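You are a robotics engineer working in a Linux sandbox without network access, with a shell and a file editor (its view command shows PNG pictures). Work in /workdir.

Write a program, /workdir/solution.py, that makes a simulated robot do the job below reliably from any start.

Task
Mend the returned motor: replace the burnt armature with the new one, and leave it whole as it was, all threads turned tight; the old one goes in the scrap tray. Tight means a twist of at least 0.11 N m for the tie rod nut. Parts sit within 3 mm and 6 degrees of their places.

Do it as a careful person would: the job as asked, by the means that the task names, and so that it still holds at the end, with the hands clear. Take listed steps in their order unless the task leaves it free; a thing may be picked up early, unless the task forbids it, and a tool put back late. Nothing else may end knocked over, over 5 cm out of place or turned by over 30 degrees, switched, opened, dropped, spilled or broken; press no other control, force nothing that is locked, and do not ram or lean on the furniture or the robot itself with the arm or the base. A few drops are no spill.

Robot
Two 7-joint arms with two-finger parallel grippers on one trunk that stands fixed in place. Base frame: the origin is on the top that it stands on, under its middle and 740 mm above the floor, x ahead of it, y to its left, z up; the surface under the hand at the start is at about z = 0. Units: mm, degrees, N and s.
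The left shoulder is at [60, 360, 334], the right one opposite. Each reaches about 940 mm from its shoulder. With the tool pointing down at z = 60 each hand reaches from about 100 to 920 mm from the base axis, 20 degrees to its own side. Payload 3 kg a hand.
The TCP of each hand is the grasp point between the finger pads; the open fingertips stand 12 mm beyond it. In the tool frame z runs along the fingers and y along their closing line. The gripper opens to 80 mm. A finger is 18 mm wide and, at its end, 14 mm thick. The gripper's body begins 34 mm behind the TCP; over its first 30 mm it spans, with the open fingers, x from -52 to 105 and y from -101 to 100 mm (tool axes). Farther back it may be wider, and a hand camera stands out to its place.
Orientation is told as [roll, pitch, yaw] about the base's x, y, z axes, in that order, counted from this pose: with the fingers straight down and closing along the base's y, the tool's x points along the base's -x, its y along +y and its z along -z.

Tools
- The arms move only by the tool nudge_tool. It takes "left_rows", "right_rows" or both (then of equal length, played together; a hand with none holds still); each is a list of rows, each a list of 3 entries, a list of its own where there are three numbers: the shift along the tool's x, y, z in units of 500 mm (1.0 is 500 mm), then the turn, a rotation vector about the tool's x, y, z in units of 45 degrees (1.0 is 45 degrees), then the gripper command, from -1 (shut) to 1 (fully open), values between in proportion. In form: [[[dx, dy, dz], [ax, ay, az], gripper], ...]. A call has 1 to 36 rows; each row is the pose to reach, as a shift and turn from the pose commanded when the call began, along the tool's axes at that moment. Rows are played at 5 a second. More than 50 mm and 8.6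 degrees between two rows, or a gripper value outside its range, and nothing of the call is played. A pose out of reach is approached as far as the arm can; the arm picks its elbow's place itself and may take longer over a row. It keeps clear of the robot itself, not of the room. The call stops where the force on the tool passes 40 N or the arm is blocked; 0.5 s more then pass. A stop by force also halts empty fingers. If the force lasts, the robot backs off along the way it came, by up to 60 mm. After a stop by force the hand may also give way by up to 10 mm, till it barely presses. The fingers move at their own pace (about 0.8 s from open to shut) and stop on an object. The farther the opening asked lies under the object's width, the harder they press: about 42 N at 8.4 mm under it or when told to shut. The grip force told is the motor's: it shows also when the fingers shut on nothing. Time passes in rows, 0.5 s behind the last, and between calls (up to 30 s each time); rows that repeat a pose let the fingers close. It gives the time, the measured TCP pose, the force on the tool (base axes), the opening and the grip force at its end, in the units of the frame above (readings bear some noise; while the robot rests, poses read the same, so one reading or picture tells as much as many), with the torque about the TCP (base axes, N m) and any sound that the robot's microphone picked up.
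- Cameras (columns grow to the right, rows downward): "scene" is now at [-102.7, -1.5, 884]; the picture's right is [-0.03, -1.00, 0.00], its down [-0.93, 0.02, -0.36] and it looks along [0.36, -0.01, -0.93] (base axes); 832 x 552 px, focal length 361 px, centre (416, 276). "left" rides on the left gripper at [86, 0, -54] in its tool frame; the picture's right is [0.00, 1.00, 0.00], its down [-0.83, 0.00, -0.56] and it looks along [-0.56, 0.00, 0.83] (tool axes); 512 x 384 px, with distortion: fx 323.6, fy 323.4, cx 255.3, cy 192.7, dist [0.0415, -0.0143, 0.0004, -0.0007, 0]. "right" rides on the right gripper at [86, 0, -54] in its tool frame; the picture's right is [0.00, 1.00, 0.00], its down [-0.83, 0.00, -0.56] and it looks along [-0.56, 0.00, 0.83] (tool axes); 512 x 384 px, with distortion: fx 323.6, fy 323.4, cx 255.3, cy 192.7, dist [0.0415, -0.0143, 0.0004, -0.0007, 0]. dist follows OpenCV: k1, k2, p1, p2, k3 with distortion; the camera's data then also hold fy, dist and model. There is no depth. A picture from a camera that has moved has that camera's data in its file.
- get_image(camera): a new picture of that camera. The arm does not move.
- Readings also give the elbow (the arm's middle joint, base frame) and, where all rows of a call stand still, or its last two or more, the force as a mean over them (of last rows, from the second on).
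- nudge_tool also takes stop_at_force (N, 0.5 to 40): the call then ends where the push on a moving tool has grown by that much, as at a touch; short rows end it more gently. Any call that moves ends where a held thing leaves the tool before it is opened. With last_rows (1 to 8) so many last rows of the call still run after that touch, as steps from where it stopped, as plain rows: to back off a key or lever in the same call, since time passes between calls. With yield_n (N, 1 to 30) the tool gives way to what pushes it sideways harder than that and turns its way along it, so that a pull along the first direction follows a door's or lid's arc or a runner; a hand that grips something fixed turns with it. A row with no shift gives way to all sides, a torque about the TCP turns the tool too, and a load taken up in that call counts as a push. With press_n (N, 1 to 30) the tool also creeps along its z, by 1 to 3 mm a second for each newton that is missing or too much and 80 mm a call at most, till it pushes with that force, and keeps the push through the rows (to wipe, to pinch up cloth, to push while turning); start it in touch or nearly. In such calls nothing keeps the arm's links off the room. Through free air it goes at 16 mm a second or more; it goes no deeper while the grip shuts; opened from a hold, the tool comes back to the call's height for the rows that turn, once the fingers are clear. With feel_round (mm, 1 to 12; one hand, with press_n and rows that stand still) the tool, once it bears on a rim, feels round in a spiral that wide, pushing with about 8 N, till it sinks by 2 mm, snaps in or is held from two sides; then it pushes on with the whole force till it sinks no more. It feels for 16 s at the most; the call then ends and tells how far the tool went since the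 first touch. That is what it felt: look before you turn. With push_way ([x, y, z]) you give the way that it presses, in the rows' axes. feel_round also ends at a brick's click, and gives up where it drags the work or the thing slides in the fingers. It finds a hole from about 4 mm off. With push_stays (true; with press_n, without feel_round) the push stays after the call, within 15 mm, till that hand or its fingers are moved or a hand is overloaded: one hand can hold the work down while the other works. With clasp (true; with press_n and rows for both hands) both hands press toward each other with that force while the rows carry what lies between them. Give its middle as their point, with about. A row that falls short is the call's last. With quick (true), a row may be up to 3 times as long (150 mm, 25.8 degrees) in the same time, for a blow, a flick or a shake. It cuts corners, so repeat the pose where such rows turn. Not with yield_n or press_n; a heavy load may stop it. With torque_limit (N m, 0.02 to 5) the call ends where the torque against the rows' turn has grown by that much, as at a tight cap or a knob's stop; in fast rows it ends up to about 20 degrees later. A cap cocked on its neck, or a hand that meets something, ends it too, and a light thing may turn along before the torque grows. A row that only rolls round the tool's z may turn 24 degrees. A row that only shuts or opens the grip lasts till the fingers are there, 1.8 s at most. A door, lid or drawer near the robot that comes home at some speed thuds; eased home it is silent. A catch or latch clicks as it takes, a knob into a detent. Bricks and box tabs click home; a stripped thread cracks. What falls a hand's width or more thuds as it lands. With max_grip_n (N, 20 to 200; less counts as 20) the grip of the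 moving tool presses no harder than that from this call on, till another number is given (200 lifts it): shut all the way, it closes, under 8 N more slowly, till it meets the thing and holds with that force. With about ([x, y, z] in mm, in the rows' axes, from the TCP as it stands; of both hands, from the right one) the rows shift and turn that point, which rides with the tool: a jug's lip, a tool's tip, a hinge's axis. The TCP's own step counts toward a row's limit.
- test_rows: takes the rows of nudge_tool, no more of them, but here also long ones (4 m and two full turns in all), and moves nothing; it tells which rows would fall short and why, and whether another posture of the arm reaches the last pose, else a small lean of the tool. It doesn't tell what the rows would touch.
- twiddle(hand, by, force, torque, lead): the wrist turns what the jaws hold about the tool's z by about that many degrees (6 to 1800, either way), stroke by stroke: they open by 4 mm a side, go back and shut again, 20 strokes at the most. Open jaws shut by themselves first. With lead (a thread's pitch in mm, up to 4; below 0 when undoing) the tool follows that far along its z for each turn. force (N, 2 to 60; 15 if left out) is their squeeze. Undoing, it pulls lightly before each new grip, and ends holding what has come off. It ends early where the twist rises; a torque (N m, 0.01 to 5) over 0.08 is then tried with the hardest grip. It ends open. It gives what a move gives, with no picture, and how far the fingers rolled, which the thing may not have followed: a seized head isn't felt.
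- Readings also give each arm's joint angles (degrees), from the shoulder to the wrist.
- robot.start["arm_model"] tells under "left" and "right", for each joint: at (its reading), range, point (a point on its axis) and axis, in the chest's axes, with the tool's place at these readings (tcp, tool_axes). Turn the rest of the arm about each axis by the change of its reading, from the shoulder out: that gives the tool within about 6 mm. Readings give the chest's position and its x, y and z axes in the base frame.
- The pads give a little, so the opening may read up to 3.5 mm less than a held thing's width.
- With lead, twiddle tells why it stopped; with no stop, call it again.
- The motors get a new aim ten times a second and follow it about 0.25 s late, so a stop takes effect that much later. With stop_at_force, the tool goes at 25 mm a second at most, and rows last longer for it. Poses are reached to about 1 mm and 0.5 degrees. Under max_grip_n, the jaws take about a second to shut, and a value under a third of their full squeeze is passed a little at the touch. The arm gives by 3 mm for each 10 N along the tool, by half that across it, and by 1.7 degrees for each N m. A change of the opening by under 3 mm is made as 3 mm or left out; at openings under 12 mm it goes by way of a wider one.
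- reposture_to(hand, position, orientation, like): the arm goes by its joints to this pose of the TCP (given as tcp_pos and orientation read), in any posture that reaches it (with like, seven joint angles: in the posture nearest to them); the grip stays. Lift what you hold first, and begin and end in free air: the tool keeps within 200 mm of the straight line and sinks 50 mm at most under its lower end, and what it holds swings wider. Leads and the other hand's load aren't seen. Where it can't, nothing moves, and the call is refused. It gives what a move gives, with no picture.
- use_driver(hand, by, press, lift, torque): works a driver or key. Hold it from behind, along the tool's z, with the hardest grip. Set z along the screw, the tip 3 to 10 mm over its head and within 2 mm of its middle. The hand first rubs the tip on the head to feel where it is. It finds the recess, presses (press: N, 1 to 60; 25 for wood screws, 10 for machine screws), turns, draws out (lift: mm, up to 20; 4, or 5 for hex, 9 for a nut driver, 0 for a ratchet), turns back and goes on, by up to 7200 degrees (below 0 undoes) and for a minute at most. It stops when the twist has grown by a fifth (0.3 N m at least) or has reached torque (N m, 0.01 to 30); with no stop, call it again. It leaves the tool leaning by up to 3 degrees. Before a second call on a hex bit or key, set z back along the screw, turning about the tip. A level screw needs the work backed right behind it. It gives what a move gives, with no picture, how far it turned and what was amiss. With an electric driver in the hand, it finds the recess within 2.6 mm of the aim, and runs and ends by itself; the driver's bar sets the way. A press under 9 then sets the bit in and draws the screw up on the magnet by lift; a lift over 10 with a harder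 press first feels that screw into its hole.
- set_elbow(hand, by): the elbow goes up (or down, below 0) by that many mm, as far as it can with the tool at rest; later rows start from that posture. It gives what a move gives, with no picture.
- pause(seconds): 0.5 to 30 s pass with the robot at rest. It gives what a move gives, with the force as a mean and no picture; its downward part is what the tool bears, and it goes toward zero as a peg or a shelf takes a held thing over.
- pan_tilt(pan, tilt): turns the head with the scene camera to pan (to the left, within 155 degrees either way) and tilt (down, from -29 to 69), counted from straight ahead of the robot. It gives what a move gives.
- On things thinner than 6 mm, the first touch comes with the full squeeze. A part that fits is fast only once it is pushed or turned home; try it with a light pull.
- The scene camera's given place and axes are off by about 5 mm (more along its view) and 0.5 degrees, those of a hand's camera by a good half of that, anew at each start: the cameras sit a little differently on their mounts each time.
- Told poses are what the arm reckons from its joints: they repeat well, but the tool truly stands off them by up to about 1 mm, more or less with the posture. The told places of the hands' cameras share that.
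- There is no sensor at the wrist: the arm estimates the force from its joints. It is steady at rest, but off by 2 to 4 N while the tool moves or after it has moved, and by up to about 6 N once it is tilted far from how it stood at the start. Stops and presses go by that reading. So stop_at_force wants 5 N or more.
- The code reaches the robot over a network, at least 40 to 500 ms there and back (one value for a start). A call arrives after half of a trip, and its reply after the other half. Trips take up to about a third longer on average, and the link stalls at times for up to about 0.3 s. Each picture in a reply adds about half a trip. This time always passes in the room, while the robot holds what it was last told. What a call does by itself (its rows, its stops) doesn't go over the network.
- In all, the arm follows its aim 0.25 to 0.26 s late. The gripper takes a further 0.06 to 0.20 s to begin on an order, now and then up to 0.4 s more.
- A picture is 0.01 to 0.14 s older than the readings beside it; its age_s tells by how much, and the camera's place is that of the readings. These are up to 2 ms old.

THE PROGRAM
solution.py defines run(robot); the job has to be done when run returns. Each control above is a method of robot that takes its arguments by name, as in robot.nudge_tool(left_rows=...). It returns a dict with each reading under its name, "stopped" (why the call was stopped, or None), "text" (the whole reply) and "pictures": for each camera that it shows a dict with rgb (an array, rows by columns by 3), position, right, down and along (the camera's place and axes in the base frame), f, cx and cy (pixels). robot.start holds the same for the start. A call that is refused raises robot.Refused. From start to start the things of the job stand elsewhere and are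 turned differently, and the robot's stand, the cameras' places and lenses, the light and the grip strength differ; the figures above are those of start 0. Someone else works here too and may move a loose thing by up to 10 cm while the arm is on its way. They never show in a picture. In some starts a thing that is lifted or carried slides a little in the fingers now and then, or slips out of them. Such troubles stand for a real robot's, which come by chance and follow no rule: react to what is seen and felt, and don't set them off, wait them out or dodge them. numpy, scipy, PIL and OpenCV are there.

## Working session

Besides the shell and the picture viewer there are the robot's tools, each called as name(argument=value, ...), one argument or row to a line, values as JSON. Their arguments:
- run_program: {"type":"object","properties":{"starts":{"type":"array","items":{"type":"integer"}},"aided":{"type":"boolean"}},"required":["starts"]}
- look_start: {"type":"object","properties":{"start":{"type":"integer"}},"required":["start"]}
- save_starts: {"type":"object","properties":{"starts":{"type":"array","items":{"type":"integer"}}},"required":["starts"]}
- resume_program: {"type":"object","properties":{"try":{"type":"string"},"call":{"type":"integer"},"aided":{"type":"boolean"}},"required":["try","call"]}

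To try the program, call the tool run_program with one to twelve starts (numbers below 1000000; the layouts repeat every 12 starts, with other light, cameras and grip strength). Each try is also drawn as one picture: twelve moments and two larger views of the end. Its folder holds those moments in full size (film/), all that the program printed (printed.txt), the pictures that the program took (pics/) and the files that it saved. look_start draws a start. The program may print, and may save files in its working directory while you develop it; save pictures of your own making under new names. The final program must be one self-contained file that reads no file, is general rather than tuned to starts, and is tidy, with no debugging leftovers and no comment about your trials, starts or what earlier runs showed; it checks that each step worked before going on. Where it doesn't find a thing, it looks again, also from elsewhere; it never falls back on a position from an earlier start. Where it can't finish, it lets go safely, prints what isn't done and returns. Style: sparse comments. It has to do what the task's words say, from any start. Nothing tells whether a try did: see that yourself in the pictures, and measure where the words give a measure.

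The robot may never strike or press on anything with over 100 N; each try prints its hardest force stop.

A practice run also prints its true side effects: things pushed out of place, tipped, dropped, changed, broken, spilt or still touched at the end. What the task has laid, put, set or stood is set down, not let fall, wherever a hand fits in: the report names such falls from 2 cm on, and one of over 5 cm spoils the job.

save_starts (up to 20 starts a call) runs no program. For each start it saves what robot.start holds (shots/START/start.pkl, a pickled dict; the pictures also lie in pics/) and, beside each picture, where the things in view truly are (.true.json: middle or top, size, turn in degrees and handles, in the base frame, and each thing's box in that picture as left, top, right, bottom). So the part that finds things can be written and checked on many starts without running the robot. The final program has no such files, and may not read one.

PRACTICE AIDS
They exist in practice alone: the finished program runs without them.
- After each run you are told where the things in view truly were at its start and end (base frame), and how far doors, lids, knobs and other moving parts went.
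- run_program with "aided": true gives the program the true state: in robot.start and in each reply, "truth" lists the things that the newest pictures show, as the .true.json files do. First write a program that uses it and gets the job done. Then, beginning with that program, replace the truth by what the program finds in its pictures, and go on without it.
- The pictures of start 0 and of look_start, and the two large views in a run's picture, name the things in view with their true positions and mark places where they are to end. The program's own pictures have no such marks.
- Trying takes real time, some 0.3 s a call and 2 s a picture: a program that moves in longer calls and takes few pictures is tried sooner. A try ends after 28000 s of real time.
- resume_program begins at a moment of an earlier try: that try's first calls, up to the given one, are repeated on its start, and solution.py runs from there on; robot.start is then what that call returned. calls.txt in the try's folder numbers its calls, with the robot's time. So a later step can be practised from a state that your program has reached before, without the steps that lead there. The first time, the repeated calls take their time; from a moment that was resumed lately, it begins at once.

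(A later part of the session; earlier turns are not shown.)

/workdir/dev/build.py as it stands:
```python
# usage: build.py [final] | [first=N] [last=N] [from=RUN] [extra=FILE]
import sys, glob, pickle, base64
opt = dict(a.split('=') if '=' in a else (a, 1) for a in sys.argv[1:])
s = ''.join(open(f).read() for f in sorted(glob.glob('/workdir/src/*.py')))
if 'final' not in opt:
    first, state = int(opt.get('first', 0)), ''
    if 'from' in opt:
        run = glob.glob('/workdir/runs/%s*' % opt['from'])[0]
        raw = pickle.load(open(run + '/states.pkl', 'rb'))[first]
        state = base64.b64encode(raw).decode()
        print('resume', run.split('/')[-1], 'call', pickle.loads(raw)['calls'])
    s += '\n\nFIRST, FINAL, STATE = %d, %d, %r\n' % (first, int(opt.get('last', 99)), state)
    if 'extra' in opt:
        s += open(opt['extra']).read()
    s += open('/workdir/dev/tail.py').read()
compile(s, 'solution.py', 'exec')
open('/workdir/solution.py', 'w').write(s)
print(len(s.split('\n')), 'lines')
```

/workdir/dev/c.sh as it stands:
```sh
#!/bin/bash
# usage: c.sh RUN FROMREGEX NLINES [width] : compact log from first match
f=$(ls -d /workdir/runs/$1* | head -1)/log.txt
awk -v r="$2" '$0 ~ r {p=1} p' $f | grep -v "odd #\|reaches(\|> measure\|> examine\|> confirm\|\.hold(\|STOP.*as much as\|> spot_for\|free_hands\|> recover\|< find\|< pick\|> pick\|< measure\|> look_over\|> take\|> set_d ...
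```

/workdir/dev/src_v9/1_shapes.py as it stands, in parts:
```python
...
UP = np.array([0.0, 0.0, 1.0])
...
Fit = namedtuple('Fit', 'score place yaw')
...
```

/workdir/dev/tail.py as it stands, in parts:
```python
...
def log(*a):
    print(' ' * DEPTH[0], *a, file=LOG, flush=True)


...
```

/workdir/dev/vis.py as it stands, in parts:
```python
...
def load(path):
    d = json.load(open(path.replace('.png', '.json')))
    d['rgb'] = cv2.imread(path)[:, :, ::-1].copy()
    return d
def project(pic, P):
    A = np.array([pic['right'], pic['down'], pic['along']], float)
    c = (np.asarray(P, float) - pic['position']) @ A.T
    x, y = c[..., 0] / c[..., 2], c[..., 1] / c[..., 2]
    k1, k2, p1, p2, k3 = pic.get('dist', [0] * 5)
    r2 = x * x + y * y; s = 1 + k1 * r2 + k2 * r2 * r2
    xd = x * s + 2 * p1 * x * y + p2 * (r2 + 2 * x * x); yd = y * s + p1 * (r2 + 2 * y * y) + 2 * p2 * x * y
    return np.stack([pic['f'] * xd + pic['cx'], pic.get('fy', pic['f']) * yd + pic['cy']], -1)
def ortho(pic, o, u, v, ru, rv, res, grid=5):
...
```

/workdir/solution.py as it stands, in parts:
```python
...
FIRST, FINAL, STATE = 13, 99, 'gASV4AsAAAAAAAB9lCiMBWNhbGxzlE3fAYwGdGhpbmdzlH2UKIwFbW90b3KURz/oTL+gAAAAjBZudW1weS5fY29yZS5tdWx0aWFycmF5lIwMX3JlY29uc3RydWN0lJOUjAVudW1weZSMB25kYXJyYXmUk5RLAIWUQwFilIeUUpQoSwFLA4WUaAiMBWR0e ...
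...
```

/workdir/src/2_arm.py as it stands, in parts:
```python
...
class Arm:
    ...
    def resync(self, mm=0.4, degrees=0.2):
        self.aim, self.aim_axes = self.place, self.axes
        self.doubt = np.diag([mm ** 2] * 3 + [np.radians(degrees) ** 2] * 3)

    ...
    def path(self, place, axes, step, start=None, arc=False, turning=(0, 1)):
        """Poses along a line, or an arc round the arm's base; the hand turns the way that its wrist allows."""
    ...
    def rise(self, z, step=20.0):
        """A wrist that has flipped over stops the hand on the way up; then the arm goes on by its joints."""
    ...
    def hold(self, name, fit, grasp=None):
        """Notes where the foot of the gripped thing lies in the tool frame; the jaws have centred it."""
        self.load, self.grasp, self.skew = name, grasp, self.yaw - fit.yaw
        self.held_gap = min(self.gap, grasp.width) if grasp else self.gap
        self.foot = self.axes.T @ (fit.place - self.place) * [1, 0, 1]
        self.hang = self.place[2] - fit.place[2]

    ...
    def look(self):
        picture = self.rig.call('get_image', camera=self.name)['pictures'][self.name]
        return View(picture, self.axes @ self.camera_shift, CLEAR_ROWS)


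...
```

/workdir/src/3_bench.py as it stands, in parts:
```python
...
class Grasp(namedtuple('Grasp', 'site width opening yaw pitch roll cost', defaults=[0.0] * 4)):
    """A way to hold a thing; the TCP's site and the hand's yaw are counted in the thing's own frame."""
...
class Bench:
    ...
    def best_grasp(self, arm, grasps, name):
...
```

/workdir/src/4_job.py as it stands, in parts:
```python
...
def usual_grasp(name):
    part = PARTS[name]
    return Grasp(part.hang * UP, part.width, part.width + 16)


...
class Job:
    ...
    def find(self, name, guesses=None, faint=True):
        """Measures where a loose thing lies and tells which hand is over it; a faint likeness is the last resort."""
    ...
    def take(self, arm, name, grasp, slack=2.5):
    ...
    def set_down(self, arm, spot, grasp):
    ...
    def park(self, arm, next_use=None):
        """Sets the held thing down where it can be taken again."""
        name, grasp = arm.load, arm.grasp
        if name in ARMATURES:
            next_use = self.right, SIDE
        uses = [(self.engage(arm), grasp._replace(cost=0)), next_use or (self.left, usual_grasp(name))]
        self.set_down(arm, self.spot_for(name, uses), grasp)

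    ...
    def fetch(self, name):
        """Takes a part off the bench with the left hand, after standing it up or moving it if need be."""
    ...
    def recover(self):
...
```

```bash
cd /workdir; dev/c.sh 058 "STEP" 400 170 | grep -v "edge_out\|stand_back\|truth [^r]\|L.look\|search(\|locate(" | head -90
```

```text
 ==== STEP 13 lost after call 479 t 1059.1
 > park(L)
 < spot_for -> Fit(11.01 [184. -114. 0.] 0) 
 L.feel([184. -114. 13.]) -> True | #484 t1068 p[184.1 -114.9 15.7] ypr[-0.1 -0.1 0.1] gap 17/33 j[103 -22 36 48]
 L.release(35) | #485 t1069 p[184.1 -114.9 15.7] ypr[-0.1 -0.1 0.1] gap 35.1/0 j[103 -22 36 48]
 > find(bearing)
 truth rear bearing [183, -115, 4] yaw 0 tilt 0
 truth returned motor leaflet [463, 83, 133] yaw -70 tilt 0
 < examine -> Fit(0.60 [183.82 -114.71 0. ] 0) 
 > stand_up(L bearing (Grasp([2.47 0. 15.84] [19. 35. 0. 45. 0. 0.]) Grasp([-2.47 0. 15.84] [19. 35. 180. 45. 0. 0.])) Grasp([-7.46 0. 14.35] [19. 35. 0. -25. 0. 0.]))
 best_grasp(L (Grasp([2.47 0. 15.84] [19. 35. 0. 45. 0. 0.]) Grasp([-2.47 0. 15.84] [19. 35. 180. 45. 0. 0.])) bearing) -> Grasp([-2.47 0. 15.84] [19. 35. 180. 45. 0. 0.]
 !! confirm(L bearing) the bearing seems to have moved 
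 !! stand_up(L bearing (Grasp([2.47 0. 15.84] [19. 35. 0. 45. 0. 0.]) Grasp([-2.47 0. 15.84] [19. 35. 180. 45. 0. 0.])) Grasp([-7.46 0. 14.35] [19. 35. 0. -25. 0. 0.])) t
 ==== STEP 13 lost after call 499 t 1089.5
 > park(L)
 < spot_for -> Fit(11.01 [184. -114. 0.] 0) 
 !! set_down(L Fit(11.01 [184. -114. 0.] 0) Grasp([0. 0. 13.5] [19. 35. 0. 0. 0. 0.])) the bearing slipped out of the left hand 
 !! park(L) the bearing slipped out of the left hand 
 > find(bearing False)
 L.reposture([270. -60. 330.]) | #507 t1107 p[270. -60. 330.] ypr[-108.4 -0.2 0.2] gap 0/25 j[61 1 0 -45]
 trace(LYING_BEARING [183.58 -114.92 0. ]) -> Fit(0.30 [179.87 -118.11 0. ] 26.2) 
 < look_over -> (Fit(0.88 [183.58 -114.92 0. ] 0) Fit(0.30 [179.87 -118.11 0. ] 26.2)) {'bearing': 'unclear'}
 < examine -> Fit(0.59 [183.47 -114.83 0. ] 0) 
 ==== STEP 13 lost after call 519 t 1123.2
 > park(L)
 < spot_for -> Fit(11.01 [184. -114. 0.] 0) 
 L.feel([184. -114. 13.]) -> True | #524 t1136 p[184.1 -113.9 18.4] ypr[-0.2 0. -0.1] gap 0/25 j[73 1 -1 76]
 L.release(35) | #525 t1137 p[184.1 -113.9 18.3] ypr[-0.2 0. -0.1] gap 35.1/0 j[73 1 -1 76]
 > find(bearing)
 < examine -> Fit(0.60 [183.3 -114.38 0. ] 0) 
 > stand_up(L bearing (Grasp([2.47 0. 15.84] [19. 35. 0. 45. 0. 0.]) Grasp([-2.47 0. 15.84] [19. 35. 180. 45. 0. 0.])) Grasp([-7.46 0. 14.35] [19. 35. 0. -25. 0. 0.]))
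 best_grasp(L (Grasp([2.47 0. 15.84] [19. 35. 0. 45. 0. 0.]) Grasp([-2.47 0. 15.84] [19. 35. 180. 45. 0. 0.])) bearing) -> Grasp([2.47 0. 15.84] [19. 35. 0. 45. 0. 0.]) 
 L.feel([185.77 -114.38 15.84]) -> True | #540 t1163 p[185.5 -114.2 34.7] ypr[0. 44.8 0.1] gap 35.1/0 j[60 3 45 27]
 !! stand_up(L bearing (Grasp([2.47 0. 15.84] [19. 35. 0. 45. 0. 0.]) Grasp([-2.47 0. 15.84] [19. 35. 180. 45. 0. 0.])) Grasp([-7.46 0. 14.35] [19. 35. 0. -25. 0. 0.])) t
 ==== STEP 13 lost after call 542 t 1167.5
 > park(L)
 < spot_for -> Fit(11.01 [184. -114. 0.] 0) {'bearing': 'unclear'}
 !! set_down(L Fit(11.01 [184. -114. 0.] 0) Grasp([0. 0. 13.5] [19. 35. 0. 0. 0. 0.])) the bearing slipped out of the left hand 
 !! park(L) the bearing slipped out of the left hand 
 > find(bearing False)
 trace(LYING_BEARING [184. -114.73 0. ]) -> Fit(0.31 [187.8 -111.48 0. ] 51.4) 
 < look_over -> (Fit(0.90 [184. -114.73 0. ] 0) Fit(0.31 [187.8 -111.48 0. ] 51.4)) {'bearing': 'unclear'}
 < examine -> Fit(0.60 [183.67 -114.63 0. ] 0) 
 ==== STEP 13 lost after call 559 t 1192.3
 > park(L)
 < spot_for -> Fit(11.01 [184. -114. 0.] 0) 
 L.feel([184. -114. 13.]) -> True | #564 t1205 p[184.6 -114.5 18.5] ypr[0.1 0.1 -0.1] gap 0/26 j[82 -5 10 67]
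 L.release(35) | #565 t1206 p[184.5 -114.4 18.5] ypr[0.1 0.1 0. ] gap 35.1/0 j[82 -5 10 67]
 > find(bearing)
 truth rear bearing [184, -115, 4] yaw 0 tilt 0
 < examine -> Fit(0.60 [183.97 -114.11 0. ] 0) 
 > stand_up(L bearing (Grasp([2.47 0. 15.84] [19. 35. 0. 45. 0. 0.]) Grasp([-2.47 0. 15.84] [19. 35. 180. 45. 0. 0.])) Grasp([-7.46 0. 14.35] [19. 35. 0. -25. 0. 0.]))
 best_grasp(L (Grasp([2.47 0. 15.84] [19. 35. 0. 45. 0. 0.]) Grasp([-2.47 0. 15.84] [19. 35. 180. 45. 0. 0.])) bearing) -> Grasp([-2.47 0. 15.84] [19. 35. 180. 45. 0. 0.]
 L.feel([181.5 -114.11 15.84]) -> False | #580 t1235 p[181.3 -114.1 16.3] ypr[179.9 45.1 -0.1] gap 35.1/0 j[97 -11 -71 -27]
 L.close_on(19 7 6.00) | #581 t1236 p[181.2 -114.3 15.3] ypr[179.9 45.1 -0.1] gap 17/33 j[97 -11 -71 -27]
 > park(L (L Grasp([2.47 0. 15.84] [19. 35. 0. 45. 0. 0.])))
 < spot_for -> Fit(6.98 [376. -234. 0.] 150) 
 !! set_down(L Fit(6.98 [376. -234. 0.] 150) Grasp([-7.46 0. 14.35] [19. 35. 0. -25. 0. 0.])) the bearing slipped out of the left hand 
 !! park(L (L Grasp([2.47 0. 15.84] [19. 35. 0. 45. 0. 0.]))) the bearing slipped out of the left hand 
 !! stand_up(L bearing (Grasp([2.47 0. 15.84] [19. 35. 0. 45. 0. 0.]) Grasp([-2.47 0. 15.84] [19. 35. 180. 45. 0. 0.])) Grasp([-7.46 0. 14.35] [19. 35. 0. -25. 0. 0.])) t
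 > find(bearing False)
 truth rear bearing [314, -222, 4] yaw -53 tilt 0
 trace(LYING_BEARING [313.48 -221.83 0. ]) -> Fit(0.29 [309.27 -221.38 0. ] 0) 
 < look_over -> (Fit(0.93 [313.48 -221.83 0. ] 0) Fit(0.29 [309.27 -221.38 0. ] 0)) {'bearing': 'unclear'}
 < examine -> Fit(0.59 [314.6 -222.09 0. ] 0) 
 ==== STEP 13 lost after call 599 t 1258
 > park(L)
 < spot_for -> Fit(11.01 [184. -114. 0.] 0) 
 L.feel([184. -114. 13.]) -> False | #604 t1266 p[183.8 -113.4 12.7] ypr[-0.4 0.1 0.2] gap 0/26 j[82 -5 10 67]
 L.release(35) | #605 t1268 p[183.8 -113.4 12.7] ypr[-0.3 0.1 0.2] gap 35.1/0 j[82 -5 10 67]
 > find(bearing)
 < look_over -> (None None) 
 trace(LYING_BEARING [62.51 -264.07 0. ]) -> Fit(0.35 [64.34 -267.48 0. ] 79.7) 
 < look_over -> (Fit(0.33 [61.62 -270.26 0. ] 0) Fit(0.35 [64.34 -267.48 0. ] 79.7)) {'bearing': 'unclear'}
 < examine -> Fit(0.33 [61.62 -270.26 0. ] 0) {'bearing': 'unclear'}
 trace(LYING_BEARING [62.49 -264.1 0. ]) -> Fit(0.35 [64.35 -267.5 0. ] 79.6) 
 < look_over -> (Fit(0.33 [61.61 -270.27 0. ] 0) Fit(0.35 [64.35 -267.5 0. ] 79.6)) {'bearing': 'unclear'}
 < examine -> Fit(0.33 [61.61 -270.27 0. ] 0) {'bearing': 'unclear'}
 trace(LYING_BEARING [314.41 -221.4 0. ]) -> Fit(0.33 [315.65 -217.16 0. ] 77.4) 
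 < look_over -> (Fit(0.90 [314.41 -221.4 0. ] 0) Fit(0.33 [315.65 -217.16 0. ] 77.4)) {'bearing': 'unclear'}
 < examine -> Fit(0.59 [314.46 -221.74 0. ] 0) 
 > stand_up(L bearing (Grasp([2.47 0. 15.84] [19. 35. 0. 45. 0. 0.]) Grasp([-2.47 0. 15.84] [19. 35. 180. 45. 0. 0.])) Grasp([-7.46 0. 14.35] [19. 35. 0. -25. 0. 0.]))
 best_grasp(L (Grasp([2.47 0. 15.84] [19. 35. 0. 45. 0. 0.]) Grasp([-2.47 0. 15.84] [19. 35. 180. 45. 0. 0.])) bearing) -> Grasp([2.47 0. 15.84] [19. 35. 0. 45. 0. 0.]) 
 !! confirm(L bearing) the bearing seems to have moved 
 !! stand_up(L bearing (Grasp([2.47 0. 15.84] [19. 35. 0. 45. 0. 0.]) Grasp([-2.47 0. 15.84] [19. 35. 180. 45. 0. 0.])) Grasp([-7.46 0. 14.35] [19. 35. 0. -25. 0. 0.])) t
 ==== STEP 13 lost after call 640 t 1312
 > park(L)
 < spot_for -> Fit(11.01 [184. -114. 0.] 0) 
 !! set_down(L Fit(11.01 [184. -114. 0.] 0) Grasp([0. 0. 13.5] [19. 35. 0. 0. 0. 0.])) the bearing slipped out of the left hand 
 !! park(L) the bearing slipped out of the left hand 
```

```bash
cd /workdir && cat > dev/x_tmp.py <<'E'

def lost(self):
    L = self.left
    L.resync(); self.right.resync(); L.grip = -1.0
    self.things['leaflet'] = Fit(1, np.array([378., 52, 0]), 19)
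    fit = self.things.pop('bearing'); self.loose.remove('bearing')
    L.hold('bearing', Fit(1, L.place - 13.5 * UP, 0), usual_grasp('bearing'))
    self.set_down(L, Fit(1, np.array([340., -230, 0]), 270), L.grasp)
    for k in range(3):
        try:
            self.recover()
            self.find('bearing')
            self.take(L, 'bearing', self.bench.best_grasp(L, [Grasp(15 * UP, 19, 31, y, -27) for y in range(0, 360, 30)], 'bearing'), 6)
            L.grasp = Grasp(24 * UP, 19, 35, 0, 55)
            self.park(L)
            log('#### TIPPED')
            self.askew['bearing'] = 'unclear'
        except Mishap as m:
            log('#### SETUP', m)
        for c in range(3):
            try:
                self.recover()
                self.fetch('bearing')
                log('#### FETCHED')
                self.park(L)
                break
            except Mishap as m:
                log('#### TROUBLE', m)
Job.steps = lambda self: [('x', None)] * FIRST + [('lost', partial(lost, self))]
E
python dev/build.py first=13 from=053_start187 extra=dev/x_tmp.py
```

```text
resume 053_start187 call 479
1894 lines
```

resume_program(
  try="053_start187",
  call=503,
  aided=true,
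)

```text
start 187: the program ran to its end; ended at 1419 s after 197 calls; force stops 0; side effects: none; picture: runs/059_start187/film.png
truly, at the start (base frame, mm): motor housing middle [210.0, 50.0, 76.0], turned -90.0 degrees; new armature middle [236.0, -38.0, 15.0], turned -162.0 degrees; brush ring middle [210.0, 50.0, 82.0], turned -90.0 degrees; end shield middle [210.0, 50.0, 101.0], turned -90.0 degrees; tie rod nut middle [210.0, 81.0, 122.0], turned -90.0 degrees; tie rod nut middle [210.0, 19.0, 122.0], turned -90.0 degrees; scrap tray top [321.0, 361.0, 4.0], turned -87.0 degrees; returned motor leaflet middle [457.0, -4.0, 133.0], turned -78.0 degrees; scrap tray middle [321.0, 361.0, 15.0], turned -87.0 degrees; parts bin middle [545.0, 570.0, 35.0], turned -90.0 degrees
truly, at the end (base frame, mm): 
The motor is mended and the burnt armature is in the scrap tray.
```

```bash
cd /workdir; dev/c.sh 059 "STEP" 400 150 | grep -v "edge_out\|stand_back\|truth [^r]\|truth ret\|L.look\|search(\|locate(\|best_grasp\|look_over\|release\|reposture" | head -70
```

```text
 ==== STEP 13 lost after call 479 t 1059.1
 L.feel([340. -230. 13.]) -> False | #482 t1067 p[339.6 -230.4 13.4] ypr[-90. 0. 0.] gap 17/33 j[75 -11 14 -34]
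 > find(bearing)
 truth rear bearing [340, -230, 4] yaw -90 tilt 0
 < examine -> Fit(0.60 [339.98 -229.2 0. ] 270) 
 L.feel([339.98 -229.2 15. ]) -> False | #498 t1091 p[339.3 -229.1 14.8] ypr[150.3 -27.1 0.1] gap 31.1/0 j[48 17 -1 -148]
 L.close_on(19 7 6.00) | #499 t1092 p[339.8 -229.1 14.9] ypr[150.3 -27.1 0.1] gap 17.8/33 j[48 17 -1 -148]
 > park(L)
 < spot_for -> Fit(8.64 [184. -102. 0.] 210) 
 L.feel([184. -102. 22.]) -> False | #505 t1105 p[183.2 -102.1 22.2] ypr[-149.9 55.1 0. ] gap 17.8/33 j[97 -7 -45 -24]
 #### TIPPED
 > fetch(bearing)
 > find(bearing)
 trace(LYING_BEARING [173.33 -100.74 0. ]) -> Fit(0.30 [174.89 -104.99 0. ] 105.9) 
 < examine -> Fit(0.71 [172.4 -100.83 0. ] 0) 
 L.feel([172.4 -100.83 13.5 ]) -> False | #527 t1144 p[172.1 -101. 13.4] ypr[-60. 0. 0.1] gap 34.8/0 j[72 3 -6 21]
 L.close_on(19 7 6.00) | #528 t1145 p[172.1 -101.1 13.4] ypr[-60. 0. 0.1] gap 17.8/33 j[72 3 -6 21]
 #### FETCHED
 > park(L)
 < spot_for -> Fit(8.58 [172. -102. 0.] 210) 
 !! set_down(L Fit(8.58 [172. -102. 0.] 210) Grasp([0. 0. 13.5] [19. 35. 300. 0. 0. 0.])) the bearing slipped out of the left hand 
 !! park(L) the bearing slipped out of the left hand 
 #### TROUBLE the bearing slipped out of the left hand
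 > find(bearing False)
 trace(LYING_BEARING [173.08 -101.28 0. ]) -> Fit(0.31 [177.28 -99.25 0. ] 11.6) 
 < examine -> Fit(0.70 [172.39 -101.31 0. ] 0) 
 > fetch(bearing)
 > find(bearing)
 < examine -> Fit(0.71 [172.48 -101.34 0. ] 0) 
 L.feel([172.48 -101.34 13.5 ]) -> False | #559 t1189 p[172. -101.5 13.2] ypr[-60. 0. 0.1] gap 35.1/0 j[66 7 -14 27]
 L.close_on(19 7 6.00) | #560 t1190 p[172.5 -101.6 13.6] ypr[-60. 0. 0.1] gap 17.8/33 j[66 7 -14 27]
 #### FETCHED
 > park(L)
 < spot_for -> Fit(8.58 [172. -102. 0.] 210) 
 L.feel([172. -102. 13.]) -> False | #566 t1203 p[172. -102.6 14. ] ypr[149.8 0.1 0.2] gap 17.8/33 j[53 17 -32 -110]
 > find(bearing)
 truth rear bearing [173, -103, 4] yaw 24 tilt 180
 < examine -> Fit(0.71 [173.19 -102.71 0. ] 210) 
 L.feel([173.19 -102.71 15. ]) -> False | #582 t1229 p[173.6 -103. 15.5] ypr[-0. -27. -0.1] gap 30.7/0 j[120 -37 -29 117]
 L.close_on(19 7 6.00) | #583 t1230 p[173.5 -103. 15.5] ypr[-0. -27. -0.1] gap 17.8/34 j[120 -37 -29 117]
 > park(L)
 < spot_for -> Fit(8.64 [184. -102. 0.] 210) 
 L.feel([184. -102. 22.]) -> False | #590 t1246 p[183.8 -102. 21.8] ypr[-150. 55. -0.1] gap 17.8/33 j[102 -13 -41 -26]
 #### TIPPED
 > fetch(bearing)
 > find(bearing)
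 truth rear bearing [180, -112, 4] yaw 29 tilt 0
 trace(LYING_BEARING [180.88 -111.6 0. ]) -> Fit(0.30 [184.55 -107.86 0. ] 59.7) 
 < examine -> Fit(0.60 [179.98 -111.69 0. ] 0) 
 L.feel([179.98 -111.69 13.5 ]) -> False | #612 t1283 p[180. -111.4 13.3] ypr[179.9 0.2 0.1] gap 34.8/0 j[64 8 -17 -91]
 L.close_on(19 7 6.00) | #613 t1284 p[180. -111.4 13.4] ypr[179.8 0.2 0.1] gap 17.4/33 j[64 8 -17 -91]
 #### FETCHED
 > park(L)
 < spot_for -> Fit(11.01 [184. -114. 0.] 180) 
 L.feel([184. -114. 13.]) -> False | #619 t1298 p[183.9 -113.7 13.5] ypr[-0.3 0.1 0. ] gap 17.4/33 j[78 -2 4 71]
 > find(bearing)
 truth rear bearing [184, -114, 4] yaw -151 tilt 0
 < examine -> Fit(0.60 [184.7 -113.48 0. ] 180) 
 L.feel([184.7 -113.48 15. ]) -> False | #637 t1343 p[184.6 -113.6 14.8] ypr[0.1 -26.8 0. ] gap 31.4/0 j[120 -38 -23 111]
 L.close_on(19 7 6.00) | #638 t1344 p[184.7 -113.7 14.8] ypr[0.1 -26.8 -0.1] gap 17.4/33 j[120 -38 -23 111]
 > park(L)
 < spot_for -> Fit(8.64 [184. -102. 0.] 210) 
 L.feel([184. -102. 22.]) -> False | #645 t1366 p[183.9 -102.2 22.1] ypr[-149.8 55.1 0.1] gap 17.4/33 j[101 -12 -42 -26]
 #### TIPPED
 > fetch(bearing)
 > find(bearing)
 truth rear bearing [179, -107, 4] yaw -180 tilt 180
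 trace(LYING_BEARING [180.38 -106.14 0. ]) -> Fit(0.31 [180.44 -110.36 0. ] 99.4) 
 < examine -> Fit(0.72 [179.49 -106.43 0. ] 0) 
 L.feel([179.49 -106.43 13.5 ]) -> False | #667 t1402 p[179.7 -106.3 13.5] ypr[179.8 0.2 -0.1] gap 35.5/0 j[62 10 -19 -90]
```

```bash
cd /workdir && cat > dev/t1.py <<'E'
import sys, glob; sys.path.insert(0,'dev')
from vis import *
ims=[]
for f in sorted(glob.glob('runs/059_start187/pics/*_left.png')):
    try: t = json.load(open(f.replace('.png','.true.json')))
    except Exception: t=None
    pic = load(f)
    if abs(pic['position'][1]+105)<130 and pic['position'][2]<150:
        im = ortho(pic, [178,-107,7], [1,0,0],[0,-1,0], 22,22,0.2, 0); cv2.putText(im,f.split('/')[-1][:3],(3,15),0,0.5,(255,255,0)); ims.append(im)
print(len(ims))
ims=ims[:18]+[0*ims[0]]*(18-len(ims))
cv2.imwrite('dev/t.png', np.vstack([np.hstack(ims[i:i+6]) for i in (0,6,12)])[:,:,::-1])
E
python dev/t1.py
```

```text
11
```

View /workdir/dev/t.png

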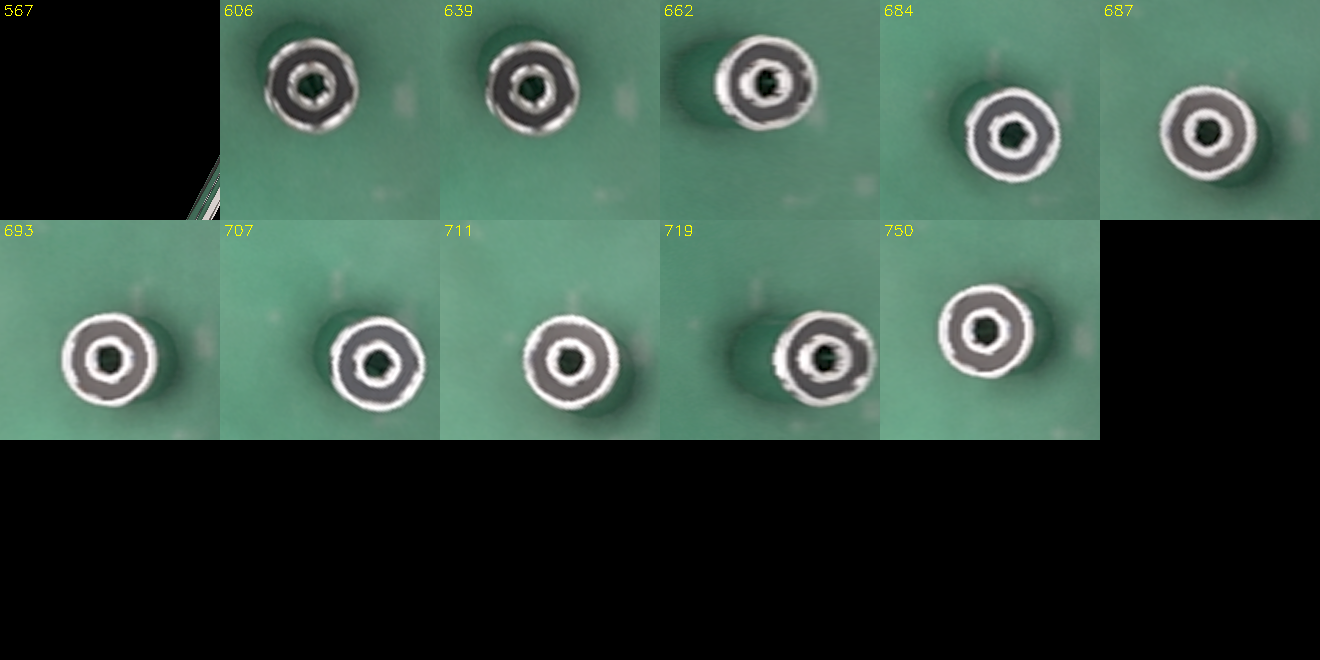

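```bash
cd /workdir && awk '$2>1100 && $2<1112' runs/059_start187/calls.txt;  cat > dev/x_tmp.py <<'E'

def lost(self):
    L = self.left
    L.resync(); self.right.resync(); L.grip = -0.125
    self.things['leaflet'] = Fit(1, np.array([378., 52, 0]), 19)
    self.things['bearing'] = Fit(1, np.array([184., -102, 0]), 180); self.askew['bearing'] = 'unclear'
    L.rise(150)
    for c in range(3):
        try:
            self.recover()
            self.fit('bearing')
            log('#### FITTED')
            L.rise(180); L.look()
            return
        except Mishap as m:
            log('#### TROUBLE', m)
Job.steps = lambda self: [('x', None)] * FIRST + [('lost', partial(lost, self))]
E
python dev/build.py first=13 from=053_start187 extra=dev/x_tmp.py
```

```text
528 1100.4 s nudge_tool
529 1104.8 s nudge_tool
530 1105.9 s nudge_tool
531 1107.5 s nudge_tool
532 1110.6 s nudge_tool
533 1110.9 s test_rows
resume 053_start187 call 479
1882 lines
```

resume_program(
  try="059_start187",
  call=531,
  aided=true,
)

```text
start 187: the program ran to its end; ended at 1193 s after 49 calls; force stops 0; side effects: none; picture: runs/060_start187/film.png
truly, at the start (base frame, mm): motor housing middle [210.0, 50.0, 76.0], turned -90.0 degrees; new armature middle [236.0, -38.0, 15.0], turned -162.0 degrees; brush ring middle [210.0, 50.0, 82.0], turned -90.0 degrees; end shield middle [210.0, 50.0, 101.0], turned -90.0 degrees; tie rod nut middle [210.0, 81.0, 122.0], turned -90.0 degrees; tie rod nut middle [210.0, 19.0, 122.0], turned -90.0 degrees; scrap tray top [321.0, 361.0, 4.0], turned -87.0 degrees; returned motor leaflet middle [457.0, -4.0, 133.0], turned -78.0 degrees; scrap tray middle [321.0, 361.0, 15.0], turned -87.0 degrees; parts bin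 middle [545.0, 570.0, 35.0], turned -90.0 degrees
truly, at the end (base frame, mm): motor housing middle [210.0, 50.0, 76.0], turned -89.0 degrees; new armature middle [210.0, 49.0, 64.0], turned -141.0 degrees; brush ring middle [211.0, 49.0, 82.0], turned -89.0 degrees; brass spacer middle [211.0, 49.0, 98.0], turned -74.0 degrees; rear bearing middle [211.0, 49.0, 105.0], turned -142.0 degrees; end shield middle [461.0, 365.0, 14.0], turned -60.0 degrees; tie rod nut middle [304.0, -30.0, 7.0], turned -66.0 degrees; tie rod nut middle [329.0, -126.0, 7.0], turned -64.0 degrees; returned motor leaflet middle [463.0, 83.0, 133.0], turned -70.0 degrees; scrap tray middle [321.0, 361.0, 15.0], turned -87.0 degrees
The motor is mended and the burnt armature is in the scrap tray.
```

```bash
cd /workdir; dev/c.sh 060 "STEP" 400 150 | grep -v "edge_out\|stand_back\|truth [^r]\|truth ret\|L.look\|search(\|locate(\|best_grasp\|look_over\|release\|reposture" | head -70; grep "feel" runs/060*/log.txt | tail -4 | cut -c1-200; grep "L.feel" runs/047_start170/log.txt | grep " 20 1\| 30 1.5" | cut -c1-200
```

```text
 ==== STEP 13 lost after call 479 t 1107.5
 > fit(bearing)
 > fetch(bearing)
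 > find(bearing)
 trace(LYING_BEARING [173.62 -100.78 0. ]) -> Fit(0.30 [176.54 -104.78 0. ] 111.8) 
 < examine -> Fit(0.68 [172.59 -100.5 0. ] 0) 
 L.feel([172.59 -100.5 13.5 ]) -> False | #506 t1154 p[172.2 -100.2 13.1] ypr[-60.2 -0.1 -0.1] gap 34.8/0 j[79 -2 5 12]
 L.close_on(19 7 6.00) | #507 t1155 p[172.2 -100.1 13.1] ypr[-60.2 -0.1 -0.1] gap 17.8/33 j[79 -2 5 12]
 > lower_onto(bearing)
 L.feel([216.88 50.06 121.83] 6 1) -> True | #512 t1165 p[216.7 49.6 127.7] ypr[-89.2 0.2 -0.1] gap 17.8/33 j[76 -15 -5 -22]
 L.settle([210.87 49.96 117. ] ypr[-89.4 0. 0. ] [-0.52 0. 13. ]) | #517 t1173 p[210.9 50.7 129.8] ypr[-89.5 -0.1 0. ] gap 17.8/33 j[76 -14 -5 -21]
 L.feel([211.09 50.17 111. ] 6 1.50) -> True | #518 t1174 p[211.6 50.2 124.8] ypr[-89.5 -0.1 0. ] gap 17.8/33 j[76 -14 -5 -22]
 L.feel([211.6 50.2 113. ] 20 1) -> False | #519 t1178 p[212.4 48.5 120.8] ypr[-89.4 -0.5 0.2] gap 17.8/33 j[76 -14 -4 -22]
 > probe(bearing 30)
 > touch([210.87 49.96 160. ] -89.37 8 94.00 30)
 L.feel([210.87 49.96 106.1 ] 30 1.50) -> True | #525 t1191 p[211.2 48.9 120.7] ypr[-89.4 -0.3 0.3] gap 7.8/0 j[75 -12 -4 -22]
 < touch -> 108.60 
 < probe -> 101.60 
 #### FITTED
 truth rear bearing [211, 49, 105] yaw -142 tilt 179
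 ==== END calls 528 t 1193.1
   L.feel([216.88  50.06 121.83] 6 1) -> True | #512 t1165 p[216.7  49.6 127.7] ypr[-89.2   0.2  -0.1] e[0. 0. 0.] F[1.7 0.2 1.2] T0.01 gap 17.8/33 j[ 76 -15  -5 -22]
   L.feel([211.09  50.17 111.  ] 6 1.50) -> True | #518 t1174 p[211.6  50.2 124.8] ypr[-89.5  -0.1   0. ] e[0. 0. 0.] F[-0.1 -0.3  0.1] T0.19 gap 17.8/33 j[ 76 -14  -5 -22]
  L.feel([211.6  50.2 113. ] 20 1) -> False | #519 t1178 p[212.4  48.5 120.8] ypr[-89.4  -0.5   0.2] e[ 0.8 -1.7  7.8] F[ 0.6  0.  19.9] T0.06 gap 17.8/33 j[ 76 -14  -4 -22]
    L.feel([210.87  49.96 106.1 ] 30 1.50) -> True | #525 t1191 p[211.2  48.9 120.7] ypr[-89.4  -0.3   0.3] e[0. 0. 0.] F[ 0.  -0.6  1.6] T0.14 gap 7.8/0 j[ 75 -12  -4 -22]
  L.feel([ 209.4 -149.6  113.1] 20 1) -> False | #483 t1172 p[ 209.4 -151.3  120.1] ypr[-89.9  -0.3   0.2] e[ 0.  -1.7  7. ] F[ 0.7  0.5 15.7] T-0.01 gap 17.4/26 j[ 25  46 -32   6]
    L.feel([ 209.05 -149.72  106.1 ] 30 1.50) -> True | #489 t1187 p[ 209.1 -151.   121.1] ypr[-89.9  -0.4   0.1] e[0. 0. 0.] F[2.  1.3 1.8] T-0.06 gap 8.7/0 j[ 26  45 -31   5]
```

```bash
cd /workdir; dev/c.sh 053_start184 "STEP 15" 200 170 | grep -v "truth [^t]\|search(\|locate(\|reposture" | head -60
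```

```text
 ==== STEP 15 fit the first nut after call 528 t 1146.7
 > fit(first nut)
 L.look() -> | #531 t1149 p[209.2 -119. 178.3] ypr[-27.6 -0.3 -0.1] gap 24.2/0 j[52 20 -3 47]
 L.look() -> | #534 t1155 p[208.7 -118.8 177.6] ypr[152.3 -0.2 0. ] gap 24.2/0 j[36 35 -6 -130]
 > fetch(first nut)
 > find(first nut)
 L.look() -> | #537 t1158 p[303.4 -246.7 115.6] ypr[157. 0. 0.] gap 24.2/0 j[46 23 -20 -122]
 L.look() -> | #540 t1164 p[303.8 -245.9 114.4] ypr[-23.2 0.2 -0.2] gap 24.2/0 j[74 -7 6 40]
 < examine -> Fit(0.86 [304.34 -246.5 0. ] 0) 
 best_grasp(L [720] first nut) -> Grasp([0. 0. 15.] [14.5 30.5 0. 0. 0. 0. ]) 
 L.look() -> | #546 t1168 p[304.6 -246.6 59.4] ypr[0. 0.3 -0.1] gap 30.4/0 j[76 -9 10 61]
 truth tie rod nut [250, -264, 7] yaw -45 tilt 0
 !! confirm(L first nut) the first nut seems to have moved 
 ==== STEP 15 fit the first nut after call 547 t 1172
 > fit(first nut)
 L.look() -> | #550 t1174 p[208.6 -118.4 178.1] ypr[-27.6 -0.2 -0.1] gap 30.4/0 j[79 -6 0 44]
 truth tie rod nut [223, -273, 7] yaw -44 tilt 0
 L.look() -> | #553 t1180 p[208.6 -118.8 178.1] ypr[152. 0. 0.] gap 30.4/0 j[69 3 0 -134]
 > fetch(first nut)
 > find(first nut)
 L.look() -> | #556 t1182 p[304.5 -246.5 114.8] ypr[156.8 -0.1 0. ] gap 30.4/0 j[67 0 0 -135]
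 L.look() -> | #559 t1188 p[298.3 -283.1 87. ] ypr[-99.9 10. 0. ] gap 30.4/0 j[53 22 -25 -15]
 > seek( first nut [304.34 -246.5 0. ] 110)
 < seek -> Fit(0.86 [222.57 -273.78 0. ] 0) 
 L.look() -> | #562 t1192 p[275.1 -293.1 75.5] ypr[-20.1 25. -0.2] gap 30.4/0 j[44 33 -11 52]
 > seek( first nut [222.57 -273.78 0. ] 110)
 < seek -> Fit(0.97 [222.9 -273.11 0. ] 0) 
 trace(LYING_NUT [222.9 -273.11 0. ]) -> Fit(0.67 [222.75 -273.16 0. ] 197.1) 
 discord(NUT Fit(0.97 [222.9 -273.11 0. ] 0)) -> 0.21 
 < look_over -> (Fit(0.97 [222.9 -273.11 0. ] 0) Fit(0.67 [222.75 -273.16 0. ] 197.1)) {'first nut': 'unclear'}
 L.look() -> | #565 t1194 p[275.4 -292.2 99.2] ypr[-20.2 25. -0.1] gap 30.4/0 j[43 34 -10 53]
 L.look() -> | #566 t1194 p[275.4 -292.2 99.2] ypr[-20.2 25. -0.1] gap 30.4/0 j[43 34 -10 53]
 discord(NUT Fit(0.97 [222.65 -273.35 0. ] 0)) -> 0.17 
 discord(UPTURNED_NUT Fit(0.97 [222.65 -273.35 0. ] 0)) -> 0.16 
 < examine -> Fit(0.97 [222.65 -273.35 0. ] 0) {'first nut': 'upturned'}
 > stand_up(L first nut [12] Grasp([-7.46 0. 14.35] [14.5 30.5 0. -25. 0. 0. ]))
 !! best_grasp(L [12] first nut) the left hand has no room at the first nut 
 !! stand_up(L first nut [12] Grasp([-7.46 0. 14.35] [14.5 30.5 0. -25. 0. 0. ])) the left hand has no room at the first nut 
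 best_grasp(L [720] first nut) -> Grasp([0. 0. 15.] [14.5 30.5 240. 0. 0. 0. ]) 
 L.feel([222.65 -273.35 15. ]) -> False | #580 t1211 p[222.5 -273.4 14.8] ypr[-119.9 0.2 0.1] gap 30.4/0 j[34 46 -57 -12]
 L.close_on(14.50 7 6.00) | #581 t1212 p[222.4 -273.4 14.7] ypr[-119.9 0.2 0.1] gap 13.8/43 j[34 46 -57 -12]
 > park(L (L Grasp([2.47 0. 15.84] [14.5 30.5 0. 45. 0. 0. ])))
 !! spot_for(first nut ((L Grasp([0. 0. 15.] [14.5 30.5 240. 0. 0. 0. ])) (L Grasp([2.47 0. 15.84] [14.5 30.5 0. 45. 0. 0. ])))) there is no room for the first nut 
 !! park(L (L Grasp([2.47 0. 15.84] [14.5 30.5 0. 45. 0. 0. ]))) there is no room for the first nut 
 !! recover() the left hand fell short of its aim 
 !! recover() the left hand fell short of its aim 
 !! recover() the left hand fell short of its aim 
 !! recover() the left hand fell short of its aim 
 !! recover() the left hand fell short of its aim 
 !! recover() the left hand fell short of its aim 
 !! recover() the left hand fell short of its aim 
 !! recover() the left hand fell short of its aim 
 > give_up()
 > let_go(L)
 !! spot_for(old armature ((L Grasp([0. 0. 15.] [14.5 30.5 240. 0. 0. 0. ])))) there is no room for the old armature 
 !! let_go(L) there is no room for the old armature 
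 > let_go(R)
 !! let_go(R) the left hand fell short of its aim 
 > let_go(L)
 !! spot_for(old armature ((L Grasp([0. 0. 15.] [14.5 30.5 240. 0. 0. 0. ])))) there is no room for the old armature 
```

```bash
cd /workdir && sed -n 578,586p runs/053_start184/calls.txt; python dev/build.py first=15 last=15 from=053_start184
```

```text
578 1197.7 s test_rows
579 1205.5 s nudge_tool
580 1210.7 s nudge_tool
581 1211.8 s nudge_tool
582 1213.6 s nudge_tool
583 1214.5 s test_rows
584 1214.6 s test_rows
585 1214.7 s test_rows
586 1214.9 s test_rows
resume 053_start184 call 528
1865 lines
```

resume_program(
  try="053_start184",
  call=528,
  aided=true,
)

```text
start 184: the program ran to its end; ended at 1461 s after 473 calls; force stops 0; side effects: none; picture: runs/061_start184/film.png
truly, at the start (base frame, mm): motor housing middle [210.0, -150.0, 76.0], turned -90.0 degrees; new armature middle [95.0, -142.0, 15.0], turned -74.0 degrees; brush ring middle [210.0, -150.0, 82.0], turned -90.0 degrees; end shield middle [210.0, -150.0, 101.0], turned -90.0 degrees; tie rod nut middle [210.0, -119.0, 122.0], turned -90.0 degrees; tie rod nut middle [210.0, -181.0, 122.0], turned -90.0 degrees; scrap tray top [246.0, 179.0, 4.0], turned -76.0 degrees; returned motor leaflet middle [461.0, -218.0, 133.0], turned -74.0 degrees; parts bin middle [545.0, -670.0, 35.0], turned -90.0 degrees
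truly, at the end (base frame, mm): end shield middle [209.0, -150.0, 102.0], turned -90.0 degrees; tie rod nut middle [209.0, -118.0, 122.0], turned 166.0 degrees; tie rod nut middle [171.0, 77.0, 7.0], turned -50.0 degrees; burnt armature middle [246.0, 179.0, 19.0], turned -18.0 degrees; scrap tray top [246.0, 179.0, 4.0], turned -76.0 degrees; returned motor leaflet middle [461.0, -218.0, 133.0], turned -74.0 degrees; scrap tray middle [246.0, 179.0, 15.0], turned -76.0 degrees
Trouble in "fit the first nut": the first nut seems to have moved
Trouble in "fit the first nut": the left hand fell short of its aim
The motor is mended and the burnt armature is in the scrap tray.
```

```bash
cd /workdir; dev/c.sh 061 "STEP 15" 200 170 | grep -v "truth [^t]\|search(\|locate(\|reposture\|stand_back\|L.look\|seek" | head -60
```

```text
 ==== STEP 15 fit the first nut after call 528 t 1146.7
 > fit(first nut)
 truth tie rod nut [304, -247, 7] yaw -50 tilt 0
 truth tie rod nut [171, 77, 7] yaw -50 tilt 0
 > fetch(first nut)
 > find(first nut)
 edge_out(L) 
 < examine -> Fit(0.85 [303.96 -246.74 0. ] 0) 
 best_grasp(L [720] first nut) -> Grasp([0. 0. 15.] [14.5 30.5 0. 0. 0. 0. ]) 
 truth tie rod nut [250, -264, 7] yaw -45 tilt 0
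 !! confirm(L first nut) the first nut seems to have moved 
 edge_out(L) 
 edge_out(R) 
 ==== STEP 15 fit the first nut after call 547 t 1172
 > fit(first nut)
 edge_out(L) 
 truth tie rod nut [223, -274, 7] yaw -46 tilt 0
 > fetch(first nut)
 > find(first nut)
 edge_out(L) 
 edge_out(L) 
 edge_out(L) 
 trace(LYING_NUT [222.29 -273.59 0. ]) -> Fit(0.68 [222.4 -273.66 0. ] 0) 
 discord(NUT Fit(0.97 [222.29 -273.59 0. ] 0)) -> 0.22 
 < look_over -> (Fit(0.97 [222.29 -273.59 0. ] 0) Fit(0.68 [222.4 -273.66 0. ] 0)) {'first nut': 'unclear'}
 edge_out(L) 
 discord(NUT Fit(0.98 [222.17 -273.89 0. ] 0)) -> 0.18 
 discord(UPTURNED_NUT Fit(0.98 [222.17 -273.89 0. ] 0)) -> 0.18 
 < examine -> Fit(0.98 [222.17 -273.89 0. ] 0) {'first nut': 'unclear'}
 best_grasp(L [720] first nut) -> Grasp([0. 0. 15.] [14.5 30.5 240. 0. 0. 0. ]) 
 L.feel([222.17 -273.89 15. ]) -> False | #578 t1210 p[222.4 -274. 14.9] ypr[-120. 0. -0.2] gap 30.4/0 j[34 47 -57 -13]
 L.close_on(14.50 7 6.00) | #579 t1211 p[222.4 -274. 15. ] ypr[-120. 0. -0.2] gap 13.8/43 j[34 47 -57 -13]
 > park(L None)
 edge_out(L) 
 edge_out(L) 
 !! spot_for(first nut ((L Grasp([0. 0. 15.] [14.5 30.5 240. 0. 0. 0. ])) (L Grasp([0. 0. 15.] [14.5 30.5 0. 0. 0. 0. ])))) the left hand fell short of its aim 
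 !! park(L None) the left hand fell short of its aim 
 edge_out(R) 
 edge_out(L) 
 > park(L)
 edge_out(L) 
 < spot_for -> Fit(12.11 [208. 6. 0.] 240) {'first nut': 'unclear'}
 edge_out(L) 
 L.feel([208. 6. 13.]) -> True | #906 t1280 p[207.8 6.2 15. ] ypr[119.8 0.1 -0.1] gap 13.8/43 j[-14 63 -90 -115]
 L.release(30.50) | #907 t1281 p[207.8 6.1 14.9] ypr[119.8 0.1 -0.1] gap 30.8/0 j[-14 63 -90 -115]
 ==== STEP 15 fit the first nut after call 908 t 1282.3
 > fit(first nut)
 edge_out(L) 
 edge_out(L) 
 truth tie rod nut [208, 5, 7] yaw -166 tilt 0
 > fetch(first nut)
 > find(first nut)
 edge_out(L) 
 trace(LYING_NUT [208.23 5.01 0. ]) -> Fit(0.76 [208.35 4.89 0. ] 322.8) 
 discord(NUT Fit(0.98 [208.23 5.01 0. ] 0)) -> 0.08 
 < look_over -> (Fit(0.98 [208.23 5.01 0. ] 0) Fit(0.76 [208.35 4.89 0. ] 322.8)) {'first nut': 'unclear'}
 discord(NUT Fit(0.81 [207.9 5.26 0. ] 0)) -> 1.07 
 discord(UPTURNED_NUT Fit(0.81 [207.9 5.26 0. ] 0)) -> 2.08 
 < examine -> Fit(0.81 [207.9 5.26 0. ] 0) 
 best_grasp(L [720] first nut) -> Grasp([0. 0. 15.] [14.5 30.5 240. 0. 0. 0. ]) 
```

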